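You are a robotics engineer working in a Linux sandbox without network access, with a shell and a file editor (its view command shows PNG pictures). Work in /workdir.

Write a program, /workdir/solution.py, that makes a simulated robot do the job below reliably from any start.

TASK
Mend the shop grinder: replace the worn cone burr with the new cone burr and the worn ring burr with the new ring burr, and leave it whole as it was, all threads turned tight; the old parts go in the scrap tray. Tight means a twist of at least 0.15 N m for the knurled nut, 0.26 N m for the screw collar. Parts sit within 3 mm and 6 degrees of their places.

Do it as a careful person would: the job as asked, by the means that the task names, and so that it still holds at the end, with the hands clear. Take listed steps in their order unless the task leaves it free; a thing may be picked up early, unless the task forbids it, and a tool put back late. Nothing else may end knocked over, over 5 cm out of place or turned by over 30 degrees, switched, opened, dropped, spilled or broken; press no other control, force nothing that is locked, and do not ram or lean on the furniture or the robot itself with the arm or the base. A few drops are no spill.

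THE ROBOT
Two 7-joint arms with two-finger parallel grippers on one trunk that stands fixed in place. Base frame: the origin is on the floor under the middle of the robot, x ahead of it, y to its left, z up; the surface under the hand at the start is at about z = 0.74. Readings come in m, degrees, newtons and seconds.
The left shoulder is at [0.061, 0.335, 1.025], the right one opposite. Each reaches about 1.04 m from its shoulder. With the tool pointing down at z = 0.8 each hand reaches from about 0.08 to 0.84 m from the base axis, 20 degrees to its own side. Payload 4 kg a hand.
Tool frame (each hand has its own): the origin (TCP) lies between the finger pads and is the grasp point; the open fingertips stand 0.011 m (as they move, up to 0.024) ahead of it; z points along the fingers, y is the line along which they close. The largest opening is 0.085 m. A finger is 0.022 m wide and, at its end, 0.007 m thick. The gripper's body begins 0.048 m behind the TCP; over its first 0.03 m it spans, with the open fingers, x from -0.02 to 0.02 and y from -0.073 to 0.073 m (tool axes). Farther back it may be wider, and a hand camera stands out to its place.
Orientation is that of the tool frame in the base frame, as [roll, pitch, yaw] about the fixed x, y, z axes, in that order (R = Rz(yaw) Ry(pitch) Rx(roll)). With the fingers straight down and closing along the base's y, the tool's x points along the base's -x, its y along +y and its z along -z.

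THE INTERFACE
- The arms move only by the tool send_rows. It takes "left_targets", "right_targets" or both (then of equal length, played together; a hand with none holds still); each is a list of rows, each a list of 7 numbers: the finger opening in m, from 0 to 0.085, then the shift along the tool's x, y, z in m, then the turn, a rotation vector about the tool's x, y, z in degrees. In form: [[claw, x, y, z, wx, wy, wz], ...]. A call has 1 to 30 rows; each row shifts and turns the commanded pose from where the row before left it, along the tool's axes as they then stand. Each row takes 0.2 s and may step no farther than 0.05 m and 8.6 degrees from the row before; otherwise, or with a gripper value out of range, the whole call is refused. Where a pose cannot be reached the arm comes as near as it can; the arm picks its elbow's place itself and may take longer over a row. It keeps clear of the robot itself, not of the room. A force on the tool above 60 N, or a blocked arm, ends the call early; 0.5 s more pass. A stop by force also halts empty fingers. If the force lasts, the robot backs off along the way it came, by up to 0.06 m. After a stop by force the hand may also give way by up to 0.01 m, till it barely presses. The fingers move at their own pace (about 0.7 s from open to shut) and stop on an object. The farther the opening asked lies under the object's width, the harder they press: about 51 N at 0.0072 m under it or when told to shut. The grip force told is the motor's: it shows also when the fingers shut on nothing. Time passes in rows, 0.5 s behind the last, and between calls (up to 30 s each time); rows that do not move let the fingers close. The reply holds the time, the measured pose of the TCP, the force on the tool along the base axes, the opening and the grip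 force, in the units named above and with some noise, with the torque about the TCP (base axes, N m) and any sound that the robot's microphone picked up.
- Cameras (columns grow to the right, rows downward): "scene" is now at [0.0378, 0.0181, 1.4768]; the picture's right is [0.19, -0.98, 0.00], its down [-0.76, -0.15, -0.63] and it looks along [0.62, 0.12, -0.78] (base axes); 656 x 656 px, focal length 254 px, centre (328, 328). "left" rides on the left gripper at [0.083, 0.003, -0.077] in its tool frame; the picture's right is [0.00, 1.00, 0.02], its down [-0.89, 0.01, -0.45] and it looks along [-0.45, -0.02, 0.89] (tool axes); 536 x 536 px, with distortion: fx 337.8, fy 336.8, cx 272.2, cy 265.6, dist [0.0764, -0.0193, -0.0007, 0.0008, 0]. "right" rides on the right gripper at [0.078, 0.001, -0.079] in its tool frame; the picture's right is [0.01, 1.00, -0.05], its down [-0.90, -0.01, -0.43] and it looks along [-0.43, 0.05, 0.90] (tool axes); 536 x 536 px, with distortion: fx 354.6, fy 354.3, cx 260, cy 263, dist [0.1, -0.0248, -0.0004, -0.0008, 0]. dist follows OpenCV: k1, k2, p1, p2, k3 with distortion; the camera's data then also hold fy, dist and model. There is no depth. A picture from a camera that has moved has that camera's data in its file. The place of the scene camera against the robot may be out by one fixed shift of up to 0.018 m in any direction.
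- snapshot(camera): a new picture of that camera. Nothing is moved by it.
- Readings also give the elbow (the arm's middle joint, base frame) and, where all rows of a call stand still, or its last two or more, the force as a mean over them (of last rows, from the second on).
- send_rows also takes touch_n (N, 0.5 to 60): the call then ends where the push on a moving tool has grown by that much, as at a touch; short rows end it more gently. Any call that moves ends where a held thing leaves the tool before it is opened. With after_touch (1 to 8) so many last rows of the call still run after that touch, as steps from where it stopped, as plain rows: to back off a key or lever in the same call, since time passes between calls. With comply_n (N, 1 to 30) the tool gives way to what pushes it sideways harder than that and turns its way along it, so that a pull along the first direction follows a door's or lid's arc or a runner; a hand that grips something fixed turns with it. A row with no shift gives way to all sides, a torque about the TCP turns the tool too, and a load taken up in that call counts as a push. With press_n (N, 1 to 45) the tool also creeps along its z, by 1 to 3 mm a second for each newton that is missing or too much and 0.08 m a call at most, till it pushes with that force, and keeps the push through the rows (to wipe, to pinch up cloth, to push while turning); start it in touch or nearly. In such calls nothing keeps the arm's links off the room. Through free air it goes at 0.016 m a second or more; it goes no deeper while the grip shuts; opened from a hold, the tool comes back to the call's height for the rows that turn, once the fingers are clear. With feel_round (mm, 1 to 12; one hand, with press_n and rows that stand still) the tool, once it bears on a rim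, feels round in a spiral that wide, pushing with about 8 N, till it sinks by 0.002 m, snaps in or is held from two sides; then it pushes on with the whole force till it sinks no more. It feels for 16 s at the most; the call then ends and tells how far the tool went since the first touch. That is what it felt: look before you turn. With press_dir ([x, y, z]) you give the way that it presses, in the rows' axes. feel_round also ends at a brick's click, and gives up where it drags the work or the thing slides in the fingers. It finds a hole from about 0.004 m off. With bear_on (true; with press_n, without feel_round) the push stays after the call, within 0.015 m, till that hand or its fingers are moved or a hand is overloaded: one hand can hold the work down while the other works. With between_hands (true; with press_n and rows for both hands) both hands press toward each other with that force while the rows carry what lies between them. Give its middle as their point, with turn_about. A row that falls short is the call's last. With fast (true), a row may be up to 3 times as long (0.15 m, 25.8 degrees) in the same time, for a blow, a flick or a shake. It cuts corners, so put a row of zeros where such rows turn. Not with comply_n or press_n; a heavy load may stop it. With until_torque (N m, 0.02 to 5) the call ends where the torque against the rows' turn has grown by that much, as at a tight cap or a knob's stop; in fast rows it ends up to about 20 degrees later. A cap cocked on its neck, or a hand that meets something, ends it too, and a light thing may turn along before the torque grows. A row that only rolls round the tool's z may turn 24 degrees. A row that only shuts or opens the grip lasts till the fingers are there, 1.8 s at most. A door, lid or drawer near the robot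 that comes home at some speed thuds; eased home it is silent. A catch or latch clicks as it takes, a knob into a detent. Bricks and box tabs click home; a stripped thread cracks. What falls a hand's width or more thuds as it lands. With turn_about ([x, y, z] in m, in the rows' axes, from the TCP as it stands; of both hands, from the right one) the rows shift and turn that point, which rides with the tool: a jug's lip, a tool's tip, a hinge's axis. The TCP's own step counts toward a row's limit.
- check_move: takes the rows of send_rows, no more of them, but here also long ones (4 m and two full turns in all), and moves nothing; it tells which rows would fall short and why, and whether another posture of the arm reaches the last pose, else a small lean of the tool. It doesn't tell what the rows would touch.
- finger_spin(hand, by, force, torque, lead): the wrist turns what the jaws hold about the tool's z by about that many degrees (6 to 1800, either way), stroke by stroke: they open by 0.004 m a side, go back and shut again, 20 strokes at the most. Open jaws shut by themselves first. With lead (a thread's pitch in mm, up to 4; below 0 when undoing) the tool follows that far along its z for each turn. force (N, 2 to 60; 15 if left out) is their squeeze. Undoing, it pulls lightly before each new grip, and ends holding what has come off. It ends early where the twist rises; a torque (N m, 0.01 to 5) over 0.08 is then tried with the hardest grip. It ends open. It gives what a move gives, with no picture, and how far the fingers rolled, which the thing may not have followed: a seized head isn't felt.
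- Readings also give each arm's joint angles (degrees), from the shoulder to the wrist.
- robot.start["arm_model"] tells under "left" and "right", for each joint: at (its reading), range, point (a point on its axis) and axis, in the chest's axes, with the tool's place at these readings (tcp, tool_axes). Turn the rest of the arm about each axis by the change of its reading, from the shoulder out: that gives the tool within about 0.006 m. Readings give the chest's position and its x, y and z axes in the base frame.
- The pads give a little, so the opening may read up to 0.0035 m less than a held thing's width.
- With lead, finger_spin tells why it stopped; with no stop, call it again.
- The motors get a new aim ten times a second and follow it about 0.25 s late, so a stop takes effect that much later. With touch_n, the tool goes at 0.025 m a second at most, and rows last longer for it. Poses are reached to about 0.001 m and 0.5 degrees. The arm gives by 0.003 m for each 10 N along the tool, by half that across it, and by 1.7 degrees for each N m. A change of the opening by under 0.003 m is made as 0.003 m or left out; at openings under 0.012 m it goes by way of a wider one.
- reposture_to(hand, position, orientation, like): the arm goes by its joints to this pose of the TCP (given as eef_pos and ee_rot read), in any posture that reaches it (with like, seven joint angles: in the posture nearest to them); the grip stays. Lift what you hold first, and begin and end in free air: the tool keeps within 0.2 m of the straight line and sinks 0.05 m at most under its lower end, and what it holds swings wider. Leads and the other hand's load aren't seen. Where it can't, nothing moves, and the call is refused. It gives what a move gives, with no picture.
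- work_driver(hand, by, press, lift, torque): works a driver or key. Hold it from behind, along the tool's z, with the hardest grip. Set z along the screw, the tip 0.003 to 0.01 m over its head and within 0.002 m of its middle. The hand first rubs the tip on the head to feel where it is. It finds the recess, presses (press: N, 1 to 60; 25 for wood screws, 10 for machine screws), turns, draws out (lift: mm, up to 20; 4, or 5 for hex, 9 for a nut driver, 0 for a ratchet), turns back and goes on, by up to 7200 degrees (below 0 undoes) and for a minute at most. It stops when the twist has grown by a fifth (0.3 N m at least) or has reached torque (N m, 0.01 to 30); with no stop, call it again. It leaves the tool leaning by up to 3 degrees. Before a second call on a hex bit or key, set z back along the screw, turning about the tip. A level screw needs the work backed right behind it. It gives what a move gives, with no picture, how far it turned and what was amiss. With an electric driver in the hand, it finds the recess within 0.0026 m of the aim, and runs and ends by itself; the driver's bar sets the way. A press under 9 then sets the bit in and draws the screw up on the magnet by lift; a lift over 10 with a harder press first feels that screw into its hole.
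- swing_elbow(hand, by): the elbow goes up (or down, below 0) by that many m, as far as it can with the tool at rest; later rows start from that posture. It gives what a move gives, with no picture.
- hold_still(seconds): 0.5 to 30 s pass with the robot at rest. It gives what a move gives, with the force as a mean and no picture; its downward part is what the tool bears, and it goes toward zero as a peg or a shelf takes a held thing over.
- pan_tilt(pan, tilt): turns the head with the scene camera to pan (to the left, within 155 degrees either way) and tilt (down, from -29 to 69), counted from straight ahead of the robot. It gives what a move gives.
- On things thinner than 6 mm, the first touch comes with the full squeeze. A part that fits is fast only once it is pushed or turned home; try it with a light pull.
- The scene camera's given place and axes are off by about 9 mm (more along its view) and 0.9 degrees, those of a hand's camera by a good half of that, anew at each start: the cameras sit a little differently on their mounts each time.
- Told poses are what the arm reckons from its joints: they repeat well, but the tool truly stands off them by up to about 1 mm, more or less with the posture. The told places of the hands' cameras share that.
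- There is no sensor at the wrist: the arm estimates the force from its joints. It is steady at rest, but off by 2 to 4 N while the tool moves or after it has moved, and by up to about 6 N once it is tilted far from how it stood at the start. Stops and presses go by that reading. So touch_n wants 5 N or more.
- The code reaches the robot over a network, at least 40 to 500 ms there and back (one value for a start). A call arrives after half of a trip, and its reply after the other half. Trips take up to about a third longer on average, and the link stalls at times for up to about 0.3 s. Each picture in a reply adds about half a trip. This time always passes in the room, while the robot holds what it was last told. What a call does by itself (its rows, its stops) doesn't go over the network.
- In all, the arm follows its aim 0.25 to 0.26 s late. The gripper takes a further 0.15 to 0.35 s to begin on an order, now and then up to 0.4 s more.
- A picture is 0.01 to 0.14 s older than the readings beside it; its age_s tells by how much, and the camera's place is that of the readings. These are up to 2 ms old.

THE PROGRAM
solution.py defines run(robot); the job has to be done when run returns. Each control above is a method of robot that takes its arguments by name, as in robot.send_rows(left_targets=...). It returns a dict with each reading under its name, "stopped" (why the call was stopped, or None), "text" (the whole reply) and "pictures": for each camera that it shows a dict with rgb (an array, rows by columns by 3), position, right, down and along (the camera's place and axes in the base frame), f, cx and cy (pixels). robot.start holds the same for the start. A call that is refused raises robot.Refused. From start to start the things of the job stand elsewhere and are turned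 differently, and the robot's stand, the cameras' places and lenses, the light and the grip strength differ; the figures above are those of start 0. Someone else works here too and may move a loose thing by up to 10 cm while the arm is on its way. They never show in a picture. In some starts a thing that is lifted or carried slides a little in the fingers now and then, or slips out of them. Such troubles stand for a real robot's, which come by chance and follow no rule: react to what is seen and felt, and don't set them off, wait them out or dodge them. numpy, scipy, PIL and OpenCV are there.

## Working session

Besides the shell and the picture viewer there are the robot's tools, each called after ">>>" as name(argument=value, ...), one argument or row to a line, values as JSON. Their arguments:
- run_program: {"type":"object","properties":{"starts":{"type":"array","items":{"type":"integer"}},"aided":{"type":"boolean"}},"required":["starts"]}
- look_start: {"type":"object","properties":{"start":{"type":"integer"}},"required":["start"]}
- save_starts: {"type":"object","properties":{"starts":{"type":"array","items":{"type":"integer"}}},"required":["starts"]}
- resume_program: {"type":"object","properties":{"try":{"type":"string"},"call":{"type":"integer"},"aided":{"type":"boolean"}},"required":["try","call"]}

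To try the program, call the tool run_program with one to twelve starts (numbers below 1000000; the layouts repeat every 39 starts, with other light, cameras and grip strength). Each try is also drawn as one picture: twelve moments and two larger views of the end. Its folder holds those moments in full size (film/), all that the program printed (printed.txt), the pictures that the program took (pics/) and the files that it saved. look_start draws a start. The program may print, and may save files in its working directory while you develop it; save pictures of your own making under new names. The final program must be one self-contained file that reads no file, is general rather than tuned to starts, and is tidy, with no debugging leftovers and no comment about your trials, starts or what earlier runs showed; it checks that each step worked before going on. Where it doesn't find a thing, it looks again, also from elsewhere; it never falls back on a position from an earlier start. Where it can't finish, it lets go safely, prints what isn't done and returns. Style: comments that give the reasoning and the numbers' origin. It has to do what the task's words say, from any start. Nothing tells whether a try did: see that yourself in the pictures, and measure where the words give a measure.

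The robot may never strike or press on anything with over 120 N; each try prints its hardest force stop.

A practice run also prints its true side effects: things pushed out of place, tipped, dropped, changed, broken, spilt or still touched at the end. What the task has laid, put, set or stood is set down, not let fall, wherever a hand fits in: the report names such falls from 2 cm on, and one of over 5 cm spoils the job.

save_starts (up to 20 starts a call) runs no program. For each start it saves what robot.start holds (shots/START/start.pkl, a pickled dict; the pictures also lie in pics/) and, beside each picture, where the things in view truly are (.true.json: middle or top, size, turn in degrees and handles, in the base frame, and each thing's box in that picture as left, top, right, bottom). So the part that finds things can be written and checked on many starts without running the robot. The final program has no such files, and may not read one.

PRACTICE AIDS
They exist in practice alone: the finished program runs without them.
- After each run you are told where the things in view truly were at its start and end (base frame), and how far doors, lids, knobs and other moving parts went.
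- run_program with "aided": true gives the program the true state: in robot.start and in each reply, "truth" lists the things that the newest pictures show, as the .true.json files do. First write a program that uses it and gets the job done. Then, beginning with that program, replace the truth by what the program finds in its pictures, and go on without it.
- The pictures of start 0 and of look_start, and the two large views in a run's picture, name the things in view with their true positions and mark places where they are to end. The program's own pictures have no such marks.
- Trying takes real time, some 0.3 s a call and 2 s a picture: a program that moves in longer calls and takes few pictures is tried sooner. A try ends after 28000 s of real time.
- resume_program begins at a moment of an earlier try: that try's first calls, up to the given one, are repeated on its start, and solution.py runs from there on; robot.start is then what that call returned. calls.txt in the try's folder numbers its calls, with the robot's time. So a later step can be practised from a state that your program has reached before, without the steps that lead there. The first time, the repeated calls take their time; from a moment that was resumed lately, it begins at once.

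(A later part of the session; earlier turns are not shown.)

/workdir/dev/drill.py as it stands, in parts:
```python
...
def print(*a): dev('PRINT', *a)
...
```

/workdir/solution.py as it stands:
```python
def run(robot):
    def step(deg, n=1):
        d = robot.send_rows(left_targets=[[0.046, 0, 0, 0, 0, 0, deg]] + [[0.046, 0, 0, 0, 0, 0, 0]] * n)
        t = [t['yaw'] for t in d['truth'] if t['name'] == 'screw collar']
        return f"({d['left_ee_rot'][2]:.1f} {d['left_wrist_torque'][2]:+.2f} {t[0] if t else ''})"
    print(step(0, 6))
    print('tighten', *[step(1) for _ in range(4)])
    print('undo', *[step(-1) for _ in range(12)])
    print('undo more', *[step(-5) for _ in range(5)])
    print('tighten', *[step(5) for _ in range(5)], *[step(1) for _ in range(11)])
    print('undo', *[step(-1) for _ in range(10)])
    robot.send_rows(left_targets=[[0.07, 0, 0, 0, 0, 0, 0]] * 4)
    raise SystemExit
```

```bash
cd /workdir && cat dev/src/40_arm.py dev/src/27_part.py; cat dev/wrap.py
```

```text
# From the arm model: the wrist's middle lies 0.31 m behind the TCP and gets 0.735 m from the shoulder.
SHOULDER = np.array([0.061, 0.335, 1.025])
WRIST, REACH = 0.31, 0.72
OPEN = 85 * MM
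# The last joint is at its stop when the hand camera points at the shoulder. `swing` is the hand's
# heading counted from there, to the left; it is kept this far inside one turn.
SWING_MIN, SWING_MAX = 30.0, 330.0
# Rows that turn faster than this make the arm throw its elbow out sideways.
TURN_STEP = 8.4


class Trouble(Exception):
    """A step has not worked out."""


class Arm:
    """One arm. Its rows count from the commanded pose, so that is kept beside the measured one."""

    def __init__(self, robot, side):
        self.robot, self.side = robot, side
        self.mirror = 1 if side == "left" else -1
        self.shoulder = SHOULDER * [1, self.mirror, 1]
        self.mount = np.zeros(6)
        self.claw = OPEN
        # The part in the jaws, its foot in the tool's frame, and its yaw less the hand's heading.
        self.held = self.hold = self.twist = None
        self.read(robot.start)
        self.adopt()
        camera = View(robot.start["pictures"][side])
        self.eye = (camera.place - self.place) @ self.axes
        self.gaze = camera.axes[:, 2] @ self.axes

    def read(self, reply):
        """Take over the readings of a reply; returns why the call ended early, or None."""
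        self.place = np.array(reply[self.side + "_eef_pos"], float)
        self.axes = Rotation.from_euler("xyz", reply[self.side + "_ee_rot"], degrees=True).as_matrix()
        self.width = reply[self.side + "_gripper_width"]
        self.elbow = np.array(reply[self.side + "_elbow"], float)
        self.rough_swing = 180 - self.mirror * reply[self.side + "_joint angles"][6]
        return reply.get("stopped") or ("out of reach" if "out of reach" in reply["text"] else None)

    def adopt(self):
        self.aim, self.aim_axes = self.place, self.axes

    def azimuth(self, place):
        return np.degrees(np.arctan2(place[1] - self.shoulder[1], place[0] - self.shoulder[0]))

    def least_lean(self, place):
        """How far the fingers must point outward for the wrist to stay within reach."""
        out = place - self.shoulder
        far = np.linalg.norm(out)
        sine = np.clip((far ** 2 + WRIST ** 2 - REACH ** 2) / (2 * WRIST * far), -1, 1)
        return max(0.0, np.degrees(np.arcsin(out[2] / far) + np.arcsin(sine)))

    def posture(self, place, swing, lean=0.0):
        lean = max(lean, self.least_lean(place))
        return turn(UP * self.azimuth(place)) @ turn([0, -lean, 0]) @ turn(UP * swing) @ np.diag([-1.0, 1, -1])

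    def attitude(self):
        """Swing and lean of the commanded pose."""
        own = turn(-UP * self.azimuth(self.aim)) @ self.aim_axes @ np.diag([-1.0, 1, -1])
        swing, _, lean = Rotation.from_matrix(own).as_euler("zxy", degrees=True)
        return self.rough_swing + wrap(swing - self.rough_swing), -lean

    def send(self, poses, **options):
        """Go through poses; returns why the robot stopped early, or None."""
        for first in range(0, len(poses), 30):
            begin, rows = self.aim, []
            for place, axes in poses[first:first + 30]:
                # The robot rounds each row; rounding here too keeps the error from adding up.
                shift = np.round((place - self.aim) @ self.aim_axes, 4)
                spin = np.round(Rotation.from_matrix(self.aim_axes.T @ axes).as_rotvec(degrees=True), 2)
                self.aim, self.aim_axes = self.aim + self.aim_axes @ shift, self.aim_axes @ turn(spin)
                rows.append([float(value) for value in (self.claw, *shift, *spin)])
            reply = self.robot.send_rows(**{self.side + "_targets": rows}, **options)
            stopped = self.read(reply)
            if stopped and "row's line" in stopped:
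                line = (self.aim - begin) / np.linalg.norm(self.aim - begin)
                self.aim = begin + line * (line @ (self.place - begin))
            elif stopped:
                self.adopt()
            if self.held and self.width < self.held.width - min(4 * MM, self.held.width / 2):
                self.held.rest(None)
                raise Trouble(f"the {self.part_with().name} slipped out of the fingers")
            if stopped:
                return stopped
        return None

    def reposture(self, place, swing, like):
        """Go to a pose by the joints, in the posture nearest to the angles given."""
        orientation = Rotation.from_matrix(self.posture(place, swing)).as_euler("xyz", degrees=True)
        self.read(self.robot.reposture_to(hand=self.side, position=place.tolist(),
                                          orientation=orientation.tolist(), like=like))
        self.adopt()

    def elbow_at(self, place, swing):
        """Where the elbow stands, seen from above: half way out, and swung aside as the wrist rolls."""
        out = at(place - self.shoulder, 0)
        aside = 0.045 / np.linalg.norm(out) * (180 - swing) / 135
        return self.shoulder + out / 2 + aside * bearing(self.azimuth(place) + 90)

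    def elbow_drift(self):
        """How far the elbow has wandered to the left of that."""
        return (self.elbow - self.elbow_at(self.place, self.rough_swing)) @ bearing(self.azimuth(self.place) + 90)

    def path(self, place, swing=None, lean=0.0, step=40 * MM):
        """Poses on the straight way to a place; swing and lean change evenly along it."""
        swing_now, lean_now = self.attitude()
        swing = swing_now if swing is None else swing
        turned = abs(swing - swing_now + self.azimuth(place) - self.azimuth(self.aim))
        turned += abs(max(lean, self.least_lean(place)) - lean_now)
        count = int(max(np.linalg.norm(place - self.aim) / step, turned / TURN_STEP))
        while True:
            count += 1
            marks = np.linspace([*self.aim, swing_now, lean_now], [*place, swing, lean], count + 1)
            axes = Rotation.from_matrix([self.posture(m[:3], *m[3:]) for m in marks])
            # Whatever the pose now is off this family of postures fades out on the way.
            rest = (Rotation.from_matrix(self.aim_axes) * axes[0].inv()).as_rotvec()
            axes = Rotation.from_rotvec(np.linspace(rest, 0 * rest, count + 1)) * axes
            if np.degrees((axes[1:] * axes[:-1].inv()).magnitude().max()) <= TURN_STEP:
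                return list(zip(marks[1:, :3], axes[1:].as_matrix()))

    def move(self, place, swing=None, lean=0.0, step=40 * MM, **options):
        return self.send(self.path(place, swing, lean, step), **options)

    def shift(self, place, step=20 * MM, **options):
        """Go straight to a place without turning."""
        count = int(np.linalg.norm(place - self.aim) / step) + 1
        return self.send([(mark, self.aim_axes) for mark in np.linspace(self.aim, place, count + 1)[1:]], **options)

    def tilt(self, pivot, degrees):
        """Turn slowly about the closing line, through a point of the tool's frame."""
        angles = np.linspace(0, degrees, abs(degrees) // 3 + 1)[1:]
        stopped = self.send([tilted(self.aim, self.aim_axes, pivot, angle) for angle in angles])
        if stopped:
            raise Trouble(f"the arm was stopped ({stopped})")

    def feel(self, place, step=1.5 * MM):
        """Go straight toward a place; True if something is in the way, which is then pressed lightly.

        The force reading wanders by up to 4 N, so a touch counts only if the tool also stays
        behind when it is sent 2.5 mm (about 8 N) further.
        """
        way = (place - self.aim) / np.linalg.norm(place - self.aim)
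        lag = max(way @ (self.aim - self.place), 0)
        while way @ (place - self.aim) > 0.2 * MM and self.shift(place, step, touch_n=6):
            before = self.place
            self.shift(self.aim + way * 2.5 * MM)
            if way @ (self.place - before) < 1.4 * MM:
                return True
        return way @ (self.aim - self.place) > lag + 2.5 * MM

    def jaws(self, opening):
        self.claw = float(np.clip(opening, 0, OPEN))
        self.shift(self.aim)

    def grip(self, part):
        """Shut the jaws on a part, 8 mm under its width for their full force; True if they find that width."""
        self.jaws(part.width - 8 * MM)
        dev('grip', part.name, round((self.width - part.width) / MM, 1))  #dev
        # The pads give a little; those of a leaning hand also reach down to where the cone is wider.
        widest = part.width + 0.12 * MM * max(self.attitude()[1] - 5, 0)
        if part.face in ("side", "top"):
            widest = 2 * part.radius + MM
        if not part.width - 2.2 * MM < self.width < widest + 1.5 * MM:
            self.jaws(part.opening)
            return False
        self.held, self.twist = part, part.yaw - heading(self.axes)
        # Along the closing line the jaws have centred it; across that it stays as it stood.
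        waist = (part.foot + UP * part.waist - self.place) @ self.axes
        waist[1] = part.in_jaws[1]
        self.hold = waist - part.waist * UP @ self.axes
        return True

    def held_foot(self):
        return self.place + self.axes @ self.hold

    def part_with(self):
        """Note where the held part is as it leaves the hand, and return it."""
        part, self.held = self.held, None
        part.foot, part.yaw = self.held_foot(), heading(self.axes) + self.twist
        return part

    def release(self):
        self.jaws(self.part_with().opening)

    def place_for(self, point, offset, swing, lean=0.0):
        """Place of the TCP that brings a point of the tool's frame to a point of the room."""
        place = point + UP * offset[2]
        for _ in range(14):
            place = (place + point - self.posture(place, swing, lean) @ offset) / 2
        return place

    def viewpoint(self, target, distance, swing, lean=0.0):
        """Place of the TCP from which the camera looks straight at a target."""
        return self.place_for(target, self.eye + distance * self.gaze, swing, lean)

    def look(self):
        # A picture is up to 0.14 s old, so the arm first rests for a row.
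        self.shift(self.aim)
        reply = self.robot.snapshot(camera=self.side)
        return View(reply["pictures"][self.side], self.mount)


def heading(axes):
    """Bearing that the hand faces, away from its camera."""
    return np.degrees(np.arctan2(-axes[0, 1], axes[1, 1]))


def tilted(place, axes, pivot, degrees):
    turned = axes @ turn([0, degrees, 0])
    return place + (axes - turned) @ pivot, turned


def hand_balls(opening):
    """Balls (x, y, z, radius in the tool's frame) that cover fingers, links, body, camera and wrist."""
    half = opening / 2 / MM
    side = np.array([(x, half + 4, z, 6) for x in (-6, 6) for z in (16, 4)]
                    + [(0, half + 10, -12, 12), (0, 0.6 * half + 30, -30, 18), (0, 53, -60, 20), (55, 30, -160, 18)])
    middle = [(0, 0, -90, 40), (0, 0, -140, 40), (85, 0, -95, 28)] + [(0, 0, z, 48) for z in (-190, -250, -310)]
    return np.vstack([side, side * [1, -1, 1, 1], middle]) * MM


# The parts in the order in which they come off, in mm for a grinder of nominal size, as measured with
# the robot's cameras and jaws. After the rims and the bore come: the greatest radius; the height as
# felt; the foot's height over the table when seated; how far above its seat the part begins to engage; the width
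# in the jaws; and how high over the foot the fingertips go, which keeps them off the part below.
KINDS = {
    "lid": ([(51.6, 6.5), (51.6, 9.7)], None, 52, 31, 236, 7, 24, 16),
    "hopper": ([(50, 86)], 46.5, 50, 86, 156, 8, 3.3, 61),
    "collar": ([(30, 0), (30, 18), (25.6, 48)], 21, 30, 47, 116, 7.5, 51.3, 29),
    "ring burr": ([(22.8, 22)], 18.6, 23, 22, 115, 6, 45.9, 11),
    "nut": ([(10.4, 0), (10.4, 16.5)], 3, 11, 16.5, 147, 9, 20.4, 4),
    "spacer": ([(9.5, 0), (9.5, 8)], 3.2, 10, 7.1, 139, 17, 18.9, 1.8),
    "cone burr": ([(11.2, 23.5)], None, 15, 23.3, 115, 41, 21.9, 12.6),
}
# The parts that can be stood up again after a fall: their profile, the bores in foot and top, and
# their tilt when they lie on their side. The nut and the spacer are the same both ways up.
PROFILES = {
    "collar": ([(30, 0), (30, 23), (25.6, 24), (25.6, 48)], (27, 21), 99),
    "ring burr": ([(22.8, 0), (22.8, 22)], (16, 18.7), 90),
    "nut": ([(10.4, 0), (10.4, 16.5)], (0, 0), 90),
    "spacer": ([(9.5, 0), (9.5, 8)], (0, 0), 90),
    "cone burr": ([(14.9, 0), (13.8, 5), (11.7, 10), (11.2, 23.8)], (0, 0), 100),
}
EITHER_WAY = ("nut", "spacer")
# The least share of a part's outline that shows when it lies on its side; the burrs mirror the table.
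FAINT = {"ring burr": 0.34, "cone burr": 0.34, "nut": 0.54, "spacer": 0.5}
# Pitch (mm), and the twist that the task calls tight (N m).
THREADS = {"nut": (1.0, 0.15), "collar": (0.75, 0.26)}
LONGEST_THREAD = 8 * MM   # the stud stands 10 mm over the spacer, and its end is chamfered


def tips_ahead(opening):
    """The fingers swing on links, so their tips come forward from 11 to 24 mm as they shut."""
    return np.sqrt(0.0571 ** 2 - (opening / 2 - 0.0054) ** 2) - 0.0324


class Part(Round):
    """A part of the grinder; `yaw` is how far it is turned from the way it sits in the grinder."""

    def __init__(self, kind, axis, scale, state=""):
        super().__init__(*KINDS[kind][:2])
        self.kind, self.name = kind, f"{state} {kind}".strip()
        self.home = None     # height of its foot in the grinder, as measured before it was taken off
        self.thread = 0.0    # how far it had to be unscrewed
        self.faint = FAINT.get(kind, 0.45)
        self.scale = scale
        self.rest("foot")
        self.foot = axis + UP * self.seat

    def resize(self, scale):
        self.scale = scale
        self.radius, self.height, self.seat, self.entry, self.width, tips = np.array(KINDS[self.kind][2:]) * MM * scale
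        # The point of the part's axis that is level with the pads, and where that lies in the tool's
        # frame. The hopper is wider than the jaws open, so it is taken by its wall.
        self.waist = tips + 5 * MM
        beside = 47.8 * MM * scale if self.kind == "hopper" else 0.0
        self.in_jaws = np.array([0, beside, tips_ahead(self.width) - 5 * MM])
        self.opening = self.width + 11 * MM

    def rest(self, face):
        """Take on the measures for resting on its "foot", "side" or "top"; None if that is not known."""
        self.resize(self.scale)
        self.face = face
        if face == "side":
            self.height, self.waist = 2 * self.radius, 0.375 * self.width
        elif face == "top":
            self.waist = self.height - 9 * MM
        if face in ("side", "top"):
            self.opening = 2 * self.radius + 13 * MM

    def poses(self, foot, step):
        """The ways in which it may rest at a place; those on its side differ by `step` degrees."""
        poses = [Round(*KINDS[self.kind][:2], foot, self.scale)]
        if self.face != "foot" and self.kind in PROFILES:
            rims, bores, tilt = PROFILES[self.kind]
            ways = [(tilt, yaw) for yaw in range(0, 180, step)]
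            if self.kind not in EITHER_WAY:
                ways += [(tilt, yaw + 180) for _, yaw in ways] + [(180, 0)]
            poses += [Fallen(rims, bores, *way, foot, self.scale) for way in ways]
        return poses


# ---- development wrapper ----
import pickle as _pickle, builtins as _b, traceback as _tb, time as _time
_log = open('log.txt', 'w')
def dev(*a): _b.print(*[round(float(x), 4) if isinstance(x, (float, np.floating)) else np.round(x, 2) if isinstance(x, list) else x for x in a], file=_log, flush=True)
def print(*a): dev('PRINT', *a); _b.print(*a)
class _Proxy:
    def __init__(s, r):
        s.r = r; s.start = r.start; s.Refused = r.Refused; s.n = 0; s.last = {}; s.truth = {}
        s.f = open('replies.pkl', 'wb'); s.keep('start', {}, r.start)
    def keep(s, name, kw, d):
        e = dict(d); e['pictures'] = {c: {k: v for k, v in p.items() if k != 'rgb'} for c, p in (d.get('pictures') or {}).items()}
        _pickle.dump((name, kw, e), s.f); s.f.flush()
        o = {k: v for k, v in kw.items() if 'targets' not in k}
        rows = kw.get('left_targets')
        if 'left_eef_pos' in d and name != 'snapshot':
            extra = [l for l in d['text'].split('\n') if l and not l.startswith(('left_', 'right_', 'chest', 'head', 'clock', 'left joints allow', 'right joints allow', 'stops so far')) and l != d.get('stopped')]
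            dev(f"  {s.n} {name[:4]} n={len(rows) if rows else ''} c={round(rows[0][0]*1000,1) if rows else ''} {o or ''} t={d['clock']} p={d['left_eef_pos']} r={d['left_ee_rot']} w={d['left_gripper_width']} g={d['left_grip_force']} F={d['left_contact_force']} T={d['left_wrist_torque']} q3={d['left_joint angles'][2]} {(d.get('stopped') or '')[:70]} {extra or ''}".replace(', ', ' '))
        else: dev(f"  {s.n} {name} {o}")
        for t in d.get('truth') or []:
            if 'centre' not in t: continue
            s.truth[t['name']] = t
            line = f"{t['name']} {t.get('centre', t.get('top'))} yaw {t['yaw']} tilt {t.get('tilt')} {t.get('foot_top_z')}"
            if s.last.get(t['name']) != line: dev('        =', line)
            s.last[t['name']] = line
    def __getattr__(s, name):
        def call(**kw):
            d = getattr(s.r, name)(**kw); s.n += 1; s.keep(name, kw, d); return d
        return call
_run = run
def run(robot):
    t = _time.time()
    try: _run(_Proxy(robot))
    except Exception: dev(_tb.format_exc()); raise
    finally: dev('real', _time.strftime('%H:%M:%S', _time.gmtime(t)), round(_time.time() - t), 'cpu', round(_time.process_time()))
np.set_printoptions(precision=4, suppress=True, linewidth=200)
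_NAMES = {'lid': 'hopper lid', 'hopper': 'bean hopper', 'collar': 'screw collar', 'nut': 'knurled nut', 'spacer': 'spacer ring'}
def versus(m, part):
    t = m.robot.truth.get(_NAMES.get(part.name, part.name))
    dev('VS', part.name, part.foot, np.round((part.foot - at(t['centre'], t['foot_top_z'][0])) / MM, 1) if t else '')
def dump(name, *a): _pickle.dump(a, open(name + '.pkl', 'wb'))
```

```bash
cd /workdir && ls -d */ && d=$(ls -d */032_start213 2>/dev/null || ls -d 032_start213); echo $d; sed -n '250,262p;566,578p;700,710p' $d/calls.txt | cut -c1-220
```

```text
dev/
pics/
runs/
shots/
start0/
runs/032_start213
250 430.5 s send_rows
251 431.3 s send_rows
252 432.3 s send_rows
253 433.0 s send_rows
254 434.4 s send_rows
255 436.3 s send_rows
256 442.9 s send_rows
257 444.1 s send_rows
258 445.0 s send_rows
259 445.8 s send_rows
260 447.0 s send_rows
261 453.6 s send_rows
262 454.7 s send_rows
566 1046.2 s send_rows
567 1047.0 s send_rows
568 1048.0 s send_rows
569 1048.8 s send_rows
570 1050.2 s send_rows
571 1051.7 s send_rows
572 1064.2 s finger_spin
573 1065.0 s send_rows
574 1066.3 s send_rows
575 1067.6 s send_rows
576 1069.2 s send_rows
577 1070.4 s send_rows
578 1071.2 s send_rows
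700 1329.0 s send_rows
701 1330.0 s send_rows
702 1330.7 s send_rows
703 1332.3 s send_rows
704 1333.9 s send_rows
705 1347.0 s finger_spin
706 1348.3 s send_rows
707 1349.9 s send_rows
708 1351.1 s send_rows
709 1352.7 s send_rows
710 1353.9 s send_rows
```

```bash
cd /workdir && cat > dev/probe.py <<'EOF'
def run(robot):
    big = robot.start['left_gripper_width'] > 0.042
    claw, name = (0.043, 'screw collar') if big else (0.012, 'knurled nut')
    def step(deg, n=1):
        d = robot.send_rows(left_targets=[[claw, 0, 0, 0, 0, 0, deg]] + [[claw, 0, 0, 0, 0, 0, 0]] * n)
        t = [t['yaw'] for t in d['truth'] if t['name'] == name]
        step.t = d['left_wrist_torque'][2]
        return f"({d['left_ee_rot'][2]:.1f} {d['left_wrist_torque'][2]:+.2f} {t[0] if t else ''})"
    print(name, robot.start['left_wrist_torque'], step(0, 6))
    out = []
    for _ in range(12):
        out.append(step(1))
        if abs(step.t) > 0.7: break
    print('tighten', *out)
    print('undo', *[step(-1) for _ in range(12)])
    print('undo more', *[step(-5) for _ in range(8)])
    print('tighten', *[step(5) for _ in range(8)], *[step(1) for _ in range(12)])
    print('undo', *[step(-1) for _ in range(10)])
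    robot.send_rows(left_targets=[[claw + 0.02, 0, 0, 0, 0, 0, 0]] * 4)
    raise SystemExit
EOF
cp dev/probe.py solution.py; grep -n -E "^  (56[6-9]|57[0-3]|69[0-9]|70[0-6]) " runs/032_start213/log.txt | cut -c1-330
```

```text
974:  566 send n=5 c=32.9 {'touch_n': 6} t=1046.2 p=[0.5833 0.1993 0.9339] r=[-179.9 0.0 -14.5] w=0.0331 g=0.0 F=[0.6 0.6 0.6] T=[0.0 0.13 0.07] q3=18.6  
975:  567 send n=1 c=32.9  t=1047.0 p=[0.5843 0.1994 0.9315] r=[179.7 -0.1 -14.5] w=0.0331 g=0.0 F=[-0.2 0.5 0.0] T=[-0.1 0.04 0.06] q3=18.4  
976:  568 send n=2 c=32.9 {'touch_n': 6} t=1048.0 p=[0.5844 0.1998 0.9257] r=[179.6 -0.2 -14.5] w=0.0331 g=0.1 F=[0.6 1.1 0.0] T=[-0.16 0.09 0.03] q3=18.2  
977:  569 send n=1 c=32.9  t=1048.8 p=[0.5835 0.2001 0.9247] r=[-179.9 0.0 -14.5] w=0.0331 g=0.0 F=[-0.1 1.5 -0.7] T=[-0.17 -0.01 0.03] q3=18.4  
978:  570 send n=4 c=32.9 {'touch_n': 6} t=1050.2 p=[0.5837 0.2 0.9183] r=[-179.9 0.1 -14.5] w=0.0331 g=0.1 F=[-0.6 0.6 0.9] T=[-0.05 -0.11 0.02] q3=18.3  
979:  571 send n=5 c=32.9  t=1051.7 p=[0.5837 0.1998 0.9183] r=[-179.7 0.0 25.6] w=0.0331 g=0.1 F=[0.1 1.4 -0.6] T=[-0.12 -0.07 -0.05] q3=27.7  
980:  572 fing n= c= {'hand': 'left' 'by': 80 'force': 40 'torque': 0.35 'lead': 1.0} t=1064.2 p=[0.5839 0.1995 0.9183] r=[-179.8 -0.2 22.0] w=0.0319 g=0.0 F=[0.3 1.4 -0.1] T=[-0.23 0.09 -0.01] q3=26.3 the twist at the wrist rose to the torque asked for ['fingers rolled: 1.0' 'strokes: 2' 'stopped: the twist at the wrist rose to
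982:  573 send n=1 c=32.9  t=1065.0 p=[0.5839 0.1995 0.9182] r=[-179.8 -0.2 22.0] w=0.0319 g=0.0 F=[0.4 1.5 -0.2] T=[-0.24 0.09 -0.02] q3=26.3  
1179:  690 send n=15 c=44.1  t=1317.5 p=[0.583 0.1993 0.9581] r=[-179.9 -0.1 -13.8] w=0.0444 g=0.1 F=[0.5 0.5 -1.3] T=[-0.15 0.04 -0.03] q3=1.4  
1180:  691 send n=3 c=44.1 {'touch_n': 6} t=1318.7 p=[0.5831 0.1996 0.9455] r=[-179.9 -0.1 -13.9] w=0.0444 g=0.1 F=[-1.0 0.7 0.5] T=[-0.17 -0.26 0.02] q3=1.3  
1181:  692 send n=1 c=44.1  t=1319.5 p=[0.5841 0.1998 0.9447] r=[-179.9 -0.1 -14.4] w=0.0444 g=0.0 F=[-0.5 0.2 0.0] T=[-0.04 -0.18 0.1] q3=1.2  
1182:  693 send n=2 c=44.1 {'touch_n': 6} t=1320.5 p=[0.5844 0.1999 0.9382] r=[-179.9 -0.1 -14.4] w=0.0444 g=0.2 F=[-0.2 0.8 0.1] T=[-0.14 -0.11 0.09] q3=1.2  
1183:  694 send n=1 c=44.1  t=1321.2 p=[0.5834 0.1998 0.9359] r=[-179.9 0.0 -14.4] w=0.0444 g=0.1 F=[-0.2 0.7 0.3] T=[-0.15 -0.07 0.03] q3=1.2  
1184:  695 send n=9 c=44.1 {'touch_n': 6} t=1323.5 p=[0.5835 0.2 0.93] r=[179.9 0.4 -14.4] w=0.0444 g=0.9 F=[-0.6 0.9 1.6] T=[-0.06 -0.05 0.17] q3=1.1 stopped in row 8 (left hand): the force on the tool changed by as much 
1185:  696 send n=1 c=44.1  t=1324.3 p=[0.5835 0.1999 0.9299] r=[-180.0 0.2 -14.4] w=0.0444 g=0.3 F=[-1.9 1.3 5.9] T=[-0.02 -0.07 0.18] q3=1.1  
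1187:  697 send n=1 c=44.1  t=1325.0 p=[0.5833 0.2 0.9525] r=[179.9 0.3 -14.4] w=0.0444 g=0.0 F=[-0.7 1.2 -0.3] T=[-0.23 -0.21 0.02] q3=1.1  
1188:  698 send n=1 c=66.1  t=1326.4 p=[0.5834 0.1998 0.9519] r=[179.9 0.3 -14.4] w=0.0664 g=0.0 F=[-0.7 1.8 0.2] T=[-0.36 -0.19 0.03] q3=1.1  
1189:  699 send n=6 c=66.1 {'touch_n': 6} t=1328.2 p=[0.5837 0.1999 0.9239] r=[179.9 0.3 -14.4] w=0.0664 g=0.1 F=[-0.6 1.1 1.0] T=[-0.22 -0.17 -0.02] q3=1.0  
1190:  700 send n=1 c=66.1  t=1329.0 p=[0.5833 0.1997 0.9233] r=[-179.9 -0.1 -14.4] w=0.0664 g=0.1 F=[-1.7 -0.3 -0.3] T=[-0.01 -0.27 -0.01] q3=1.1  
1191:  701 send n=2 c=66.1 {'touch_n': 6} t=1330.0 p=[0.5838 0.1999 0.9174] r=[-179.9 -0.1 -14.4] w=0.0664 g=0.0 F=[-0.7 1.5 0.5] T=[-0.3 -0.16 -0.05] q3=1.0  
1192:  702 send n=1 c=66.1  t=1330.7 p=[0.5838 0.1996 0.9137] r=[-179.9 -0.1 -14.9] w=0.0664 g=0.1 F=[-0.5 2.8 0.0] T=[-0.49 -0.16 0.0] q3=0.9  
1193:  703 send n=5 c=66.1 {'touch_n': 6} t=1332.3 p=[0.5835 0.1998 0.9075] r=[-179.9 -0.1 -14.9] w=0.0664 g=0.0 F=[-0.3 1.2 0.9] T=[-0.29 -0.11 -0.06] q3=0.9  
1194:  704 send n=5 c=66.1  t=1333.9 p=[0.5838 0.1996 0.9085] r=[179.9 -0.1 25.4] w=0.0664 g=0.1 F=[-1.5 1.3 -0.2] T=[-0.2 -0.26 -0.04] q3=10.9  
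1195:  705 fing n= c= {'hand': 'left' 'by': 80 'force': 40 'torque': 0.46 'lead': 0.75} t=1347.0 p=[0.5839 0.1996 0.9087] r=[179.9 0.0 22.0] w=0.0687 g=0.1 F=[1.0 0.8 -0.5] T=[-0.14 0.16 -0.01] q3=9.9 the twist at the wrist rose to the torque asked for ['fingers rolled: 1.0' 'strokes: 2' 'stopped: the twist at the wrist rose to 
1197:  706 send n=1 c=66.1  t=1348.3 p=[0.584 0.1996 0.9087] r=[179.9 0.0 22.0] w=0.0655 g=0.0 F=[0.9 0.7 -0.4] T=[-0.15 0.17 -0.01] q3=9.9  
```

>>> resume_program(
  try="032_start213",
  call=705,
  aided=true,
)

```text
start 213: the program ran to its end; ended at 1402 s after 54 calls; force stops 0; side effects: the hand isn't clear of gr collar; picture: runs/034_start213/film.png
truly, at the start (base frame, m): new cone burr middle [0.531, 0.007, 0.744], turned 113.0 degrees; new ring burr middle [0.526, -0.098, 0.743], turned -51.0 degrees; bean hopper middle [0.584, 0.2, 0.945], turned -92.0 degrees; hopper lid middle [0.584, 0.2, 1.002], turned -92.0 degrees; screw collar middle [0.584, 0.2, 0.882], turned -92.0 degrees; scrap tray top [0.697, 0.408, 0.735], turned -103.0 degrees; outlet gate middle [0.508, -0.175, 0.773], turned -87.0 degrees; slotted block middle [0.508, -0.175, 0.742], turned -87.0 degrees; white bush middle [0.589, -0.165, 0.744], turned -85.0 degrees
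truly, at the end (base frame, m): new cone burr middle [0.584, 0.2, 0.868], turned -93.0 degrees; bean hopper middle [0.639, 0.058, 0.778], turned 113.0 degrees; finger guard middle [0.639, 0.058, 0.777], turned 113.0 degrees; hopper lid middle [0.567, 0.468, 0.748], turned -73.0 degrees; knurled nut middle [0.584, 0.2, 0.898], turned 177.0 degrees; screw collar middle [0.584, 0.2, 0.882], turned -93.0 degrees; worn cone burr middle [0.689, 0.375, 0.748], turned 46.0 degrees; worn ring burr middle [0.701, 0.429, 0.747], turned -55.0 degrees; scrap tray top [0.697, 0.408, 0.735], turned -103.0 degrees; scrap tray middle [0.697, 0.408, 0.747], turned -103.0 degrees; leaflet middle [0.841, -0.026, 0.874], turned -85.0 degrees; white bush middle [0.589, -0.165, 0.744], turned -85.0 degrees; star knob middle [0.677, -0.156, 0.747], turned -71.0 degrees; outlet gate middle [0.508, -0.175, 0.773], turned -87.0 degrees; slotted block middle [0.508, -0.175, 0.742], turned -87.0 degrees
screw collar [-0.14, 0.16, -0.01] (22.0 +0.00 -100.0)
tighten (21.8 +0.59 -100.0) (21.7 +1.11 -100.0)
undo (21.7 +0.58 -100.0) (21.8 +0.04 -100.0) (22.2 -0.36 -100.0) (23.1 -0.35 -99.0) (24.0 -0.34 -98.0) (25.0 -0.39 -97.0) (26.2 -0.40 -96.0) (27.1 -0.37 -95.0) (28.0 -0.36 -94.0) (29.2 -0.31 -93.0) (30.2 -0.27 -92.0) (31.2 -0.31 -91.0)
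undo more (36.2 -0.24 -86.0) (41.7 -0.13 -80.0) (46.8 +0.03 -75.0) (51.5 -0.08 -70.0) (56.7 -0.07 -65.0) (61.6 +0.04 -60.0) (66.8 +0.01 -55.0) (71.6 +0.01 -50.0)
tighten (67.0 +0.01 -55.0) (61.7 +0.03 -60.0) (56.9 +0.05 -65.0) (51.7 +0.11 -70.0) (46.8 +0.18 -75.0) (41.9 +0.22 -80.0) (37.1 +0.21 -85.0) (32.1 +0.33 -90.0) (31.2 +0.31 -91.0) (30.2 +0.27 -92.0) (29.3 +0.26 -93.0) (28.3 +0.24 -94.0) (27.4 +0.25 -94.0) (26.5 +0.31 -95.0) (25.3 +0.28 -97.0) (24.5 +0.27 -97.0) (23.5 +0.21 -98.0) (22.4 +0.29 -99.0) (21.8 +0.42 -100.0) (21.8 +1.06 -100.0)
undo (21.8 +0.52 -100.0) (21.8 -0.03 -100.0) (22.2 -0.42 -100.0) (23.1 -0.38 -99.0) (24.1 -0.32 -98.0) (25.0 -0.33 -97.0) (26.1 -0.29 -96.0) (27.0 -0.30 -95.0) (28.2 -0.28 -94.0) (29.1 -0.33 -93.0)
```

>>> resume_program(
  try="032_start213",
  call=572,
  aided=true,
)

```text
start 213: the program ran to its end; ended at 1129 s after 64 calls; force stops 0; side effects: the hand isn't clear of gr cone; picture: runs/035_start213/film.png
truly, at the start (base frame, m): new cone burr middle [0.531, 0.007, 0.744], turned 113.0 degrees; new ring burr middle [0.526, -0.098, 0.743], turned -51.0 degrees; bean hopper middle [0.584, 0.2, 0.945], turned -92.0 degrees; hopper lid middle [0.584, 0.2, 1.002], turned -92.0 degrees; screw collar middle [0.584, 0.2, 0.882], turned -92.0 degrees; scrap tray top [0.697, 0.408, 0.735], turned -103.0 degrees; outlet gate middle [0.508, -0.175, 0.773], turned -87.0 degrees; slotted block middle [0.508, -0.175, 0.742], turned -87.0 degrees; white bush middle [0.589, -0.165, 0.744], turned -85.0 degrees
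truly, at the end (base frame, m): new cone burr middle [0.584, 0.2, 0.868], turned -93.0 degrees; new ring burr middle [0.526, -0.098, 0.743], turned -51.0 degrees; bean hopper middle [0.639, 0.058, 0.778], turned 113.0 degrees; finger guard middle [0.639, 0.058, 0.777], turned 113.0 degrees; hopper lid middle [0.567, 0.468, 0.748], turned -73.0 degrees; knurled nut middle [0.584, 0.2, 0.898], turned 177.0 degrees; screw collar middle [0.459, 0.083, 0.757], turned -169.0 degrees; worn cone burr middle [0.689, 0.375, 0.748], turned 46.0 degrees; worn ring burr middle [0.701, 0.429, 0.747], turned -55.0 degrees; scrap tray top [0.697, 0.408, 0.735], turned -103.0 degrees; scrap tray middle [0.697, 0.408, 0.747], turned -103.0 degrees; leaflet middle [0.841, -0.026, 0.874], turned -85.0 degrees; white bush middle [0.589, -0.165, 0.744], turned -85.0 degrees; star knob middle [0.677, -0.156, 0.747], turned -71.0 degrees; outlet gate middle [0.508, -0.175, 0.773], turned -87.0 degrees; slotted block middle [0.508, -0.175, 0.742], turned -87.0 degrees
knurled nut [-0.23, 0.09, -0.01] (21.9 -0.05 177.0)
tighten (21.7 +0.26 177.0) (20.6 +0.36 176.0) (20.0 +0.40 176.0) (19.0 +0.38 175.0) (18.0 +0.42 175.0) (17.1 +0.40 174.0) (16.1 +0.53 173.0) (14.9 +0.46 172.0) (14.0 +0.48 171.0) (13.2 +0.37 171.0) (12.0 +0.46 170.0) (11.0 +0.54 169.0)
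undo (10.9 -0.31 169.0) (11.4 -0.34 169.0) (12.3 -0.27 170.0) (13.4 -0.52 171.0) (14.4 -0.21 172.0) (15.4 -0.44 173.0) (16.4 -0.26 173.0) (17.4 -0.29 174.0) (18.6 -0.33 175.0) (19.6 -0.30 176.0) (20.7 -0.27 177.0) (21.6 -0.32 178.0)
undo more (27.0 -0.20 -176.0) (31.8 -0.12 -172.0) (37.0 -0.09 -166.0) (42.2 -0.04 -161.0) (47.2 +0.02 -156.0) (52.1 +0.06 -151.0) (57.0 +0.01 -146.0) (62.0 -0.01 -141.0)
tighten (57.0 -0.08 -146.0) (52.1 -0.05 -151.0) (47.2 +0.02 -156.0) (42.4 +0.05 -161.0) (37.2 +0.03 -166.0) (32.5 +0.03 -171.0) (27.5 +0.29 -176.0) (22.5 +0.29 179.0) (21.8 +0.36 179.0) (20.5 +0.51 178.0) (19.9 +0.51 177.0) (18.9 +0.41 176.0) (17.8 +0.44 175.0) (16.9 +0.43 174.0) (16.0 +0.42 174.0) (15.2 +0.43 173.0) (13.8 +0.33 172.0) (12.9 +0.60 171.0) (12.0 +0.58 170.0) (11.1 +0.41 169.0)
undo (11.0 -0.15 169.0) (11.4 -0.23 169.0) (12.3 -0.35 170.0) (13.4 -0.51 171.0) (14.3 -0.47 172.0) (15.4 -0.42 173.0) (16.4 -0.40 174.0) (17.5 -0.26 175.0) (18.5 -0.39 176.0) (19.6 -0.30 177.0)
```

```bash
cd /workdir && for d in runs/031_* runs/032_* runs/028_*; do grep -H " fing " $d/log.txt | sed -E "s/runs\///; s/\/log.txt://; s/n= c= .*'torque': ([0-9.]+).*T=(\[[^]]*\]).*fingers rolled: ([-0-9.]+)' 'strokes: ([0-9]+)' 'stopped: (.{0,50}).*/tq \1 rolled \3 strokes \4 \5/" | cut -c1-110; done | awk '$7>3 || $0 !~ /torque asked/'
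```

```text
031_start195  562 fing tq 0.35 rolled 10.0 strokes 2 the twist at the wrist rose to the torque asked fo
031_start197  604 fing tq 0.35 rolled 22.0 strokes 2 the twist at the wrist rose to the torque asked fo
031_start199  571 fing tq 0.35 rolled 17.0 strokes 2 the twist at the wrist rose to the torque asked fo
031_start200  616 fing tq 0.35 rolled 7.0 strokes 2 the twist at the wrist rose to the torque asked fo
032_start208  561 fing tq 0.35 rolled 17.0 strokes 2 the twist at the wrist rose to the torque asked fo
032_start210  592 fing tq 0.35 rolled 11.0 strokes 2 the twist at the wrist rose to the torque asked fo
028_start41  572 fing tq 0.35 rolled 22.0 strokes 2 the twist at the wrist rose to the torque asked fo
028_start72  577 fing tq 0.35 rolled 62.0 strokes 2 the twist at the wrist rose to the torque asked fo
028_start74  552 fing tq 0.35 rolled 11.0 strokes 2 the twist at the wrist rose to the torque asked fo
028_start76  661 fing tq 0.35 rolled 21.0 strokes 2 the twist at the wrist rose to the torque asked fo
```

```bash
cd /workdir && cat > dev/probe.py <<'EOF'
def run(robot):
    claw, name = 0.012, 'knurled nut'
    def step(deg, n=1):
        d = robot.send_rows(left_targets=[[claw, 0, 0, 0, 0, 0, deg]] + [[claw, 0, 0, 0, 0, 0, 0]] * n)
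        t = [t['yaw'] for t in d['truth'] if t['name'] == name]
        return f"({d['left_wrist_torque'][2]:+.2f} {t[0] if t else ''})"
    print(name, step(0, 6))
    print('undo', *[step(-1) for _ in range(10)])
    print('undo more', *[step(-5) for _ in range(6)])
    print('tighten', *[step(5) for _ in range(6)], *[step(2) for _ in range(20)])
    robot.send_rows(left_targets=[[claw + 0.02, 0, 0, 0, 0, 0, 0]] * 4)
    raise SystemExit
EOF
cp dev/probe.py solution.py
```

```text
(no output)
```

>>> resume_program(
  try="031_start197",
  call=604,
  aided=true,
)

```text
start 197: the program ran to its end; ended at 1143 s after 44 calls; force stops 2, the hardest at 76 N; side effects: gr hopper on the floor; gr collar was turned back after it was tightened; picture: runs/036_start197/film.png
truly, at the start (base frame, m): new cone burr middle [0.564, -0.045, 0.749], turned 107.0 degrees; new ring burr middle [0.476, -0.049, 0.748], turned 18.0 degrees; bean hopper middle [0.547, 0.223, 0.937], turned -85.0 degrees; hopper lid middle [0.547, 0.223, 0.989], turned -85.0 degrees; screw collar middle [0.547, 0.223, 0.877], turned -85.0 degrees; scrap tray top [0.637, 0.403, 0.741], turned -91.0 degrees; outlet gate middle [0.48, -0.139, 0.778], turned -58.0 degrees; slotted block middle [0.48, -0.139, 0.748], turned -58.0 degrees; white bush middle [0.556, -0.107, 0.751], turned -58.0 degrees
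truly, at the end (base frame, m): new cone burr middle [0.564, -0.045, 0.749], turned 107.0 degrees; new ring burr middle [0.476, -0.049, 0.748], turned 18.0 degrees; bean hopper middle [0.823, 0.518, 0.04], turned 88.0 degrees; hopper lid middle [0.676, 0.052, 0.844], turned -121.0 degrees; screw collar middle [0.547, 0.223, 0.877], turned -45.0 degrees; scrap tray top [0.637, 0.403, 0.741], turned -91.0 degrees; outlet gate middle [0.48, -0.139, 0.778], turned -58.0 degrees; tumbler middle [0.65, 0.071, 0.782], turned -94.0 degrees; slotted block middle [0.48, -0.139, 0.748], turned -58.0 degrees; white bush middle [0.556, -0.107, 0.751], turned -58.0 degrees; star knob middle [0.69, -0.098, 0.752], turned -74.0 degrees; steel arm middle [0.57, -0.212, 0.759], turned 5.0 degrees; wooden ribs middle [0.614, -0.217, 0.741], turned -4.0 degrees; scrap tray middle [0.637, 0.403, 0.753], turned -91.0 degrees
knurled nut (+0.03 )
undo (+0.09 ) (+0.04 ) (+0.05 ) (+0.10 ) (+0.12 ) (+0.12 ) (+0.15 ) (+0.18 ) (+0.05 ) (+0.13 )
undo more (+0.02 ) (+0.01 ) (+0.06 ) (+0.05 ) (-0.01 ) (+0.10 )
tighten (+0.03 ) (+0.03 ) (+0.00 ) (+0.08 ) (-0.03 ) (+0.09 ) (+0.09 ) (+0.04 ) (+0.01 ) (+0.06 ) (-0.03 ) (-0.04 ) (+0.05 ) (-0.01 ) (+0.01 ) (+0.06 ) (+0.08 ) (-0.01 ) (+0.01 ) (-0.06 ) (-0.03 ) (-0.01 ) (+0.20 ) (+0.04 ) (+0.01 ) (+0.07 )
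```

>>> resume_program(
  try="028_start72",
  call=577,
  aided=true,
)

```text
start 72: the program ran to its end; ended at 1155 s after 44 calls; force stops 0; side effects: the hand isn't clear of gr nut; picture: runs/037_start72/film.png
truly, at the start (base frame, m): new cone burr middle [0.535, 0.129, 0.76], turned -25.0 degrees; new ring burr middle [0.634, 0.131, 0.759], turned 150.0 degrees; bean hopper middle [0.538, 0.251, 0.952], turned -82.0 degrees; hopper lid middle [0.538, 0.251, 1.006], turned -82.0 degrees; screw collar middle [0.538, 0.251, 0.891], turned -82.0 degrees; scrap tray top [0.623, 0.45, 0.752], turned -77.0 degrees; chaff brush middle [0.422, 0.401, 0.848], turned 84.0 degrees; outlet gate middle [0.512, -0.113, 0.79], turned -113.0 degrees; slotted block middle [0.512, -0.113, 0.759], turned -113.0 degrees; white bush middle [0.596, -0.104, 0.761], turned -48.0 degrees
truly, at the end (base frame, m): new cone burr middle [0.538, 0.252, 0.878], turned 97.0 degrees; new ring burr middle [0.696, 0.115, 0.759], turned 150.0 degrees; bean hopper middle [0.427, 0.081, 0.792], turned -107.0 degrees; finger guard middle [0.426, 0.081, 0.791], turned -107.0 degrees; hopper lid middle [0.575, 0.021, 0.764], turned -104.0 degrees; screw collar middle [0.498, 0.478, 0.772], turned -175.0 degrees; worn cone burr middle [0.63, 0.415, 0.764], turned 56.0 degrees; worn ring burr middle [0.619, 0.47, 0.763], turned -13.0 degrees; scrap tray top [0.623, 0.45, 0.752], turned -77.0 degrees; chaff brush middle [0.422, 0.401, 0.848], turned 84.0 degrees; scrap tray middle [0.623, 0.45, 0.763], turned -77.0 degrees; leaflet middle [0.844, 0.218, 0.876], turned -78.0 degrees; outlet gate middle [0.512, -0.113, 0.79], turned -113.0 degrees; white bush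 middle [0.596, -0.104, 0.761], turned -48.0 degrees; star knob middle [0.706, -0.072, 0.762], turned -44.0 degrees; slotted block middle [0.512, -0.113, 0.759], turned -113.0 degrees
knurled nut (+0.19 )
undo (-0.04 ) (-0.12 ) (-0.19 ) (-0.22 ) (-0.28 ) (-0.20 ) (-0.25 ) (-0.20 ) (-0.19 ) (-0.25 )
undo more (-0.21 ) (-0.06 ) (-0.05 ) (+0.00 ) (-0.02 ) (+0.08 )
tighten (+0.17 ) (+0.17 ) (+0.26 ) (+0.28 ) (+0.26 ) (+0.44 ) (+0.46 ) (+0.51 ) (+0.56 ) (+0.54 ) (+0.47 ) (+0.46 ) (+0.47 ) (+0.47 ) (+0.43 ) (+0.44 ) (+0.36 ) (+0.34 ) (+0.34 ) (+0.26 ) (+0.27 ) (+0.21 ) (+0.24 ) (+0.15 ) (+0.08 ) (+0.05 )
```

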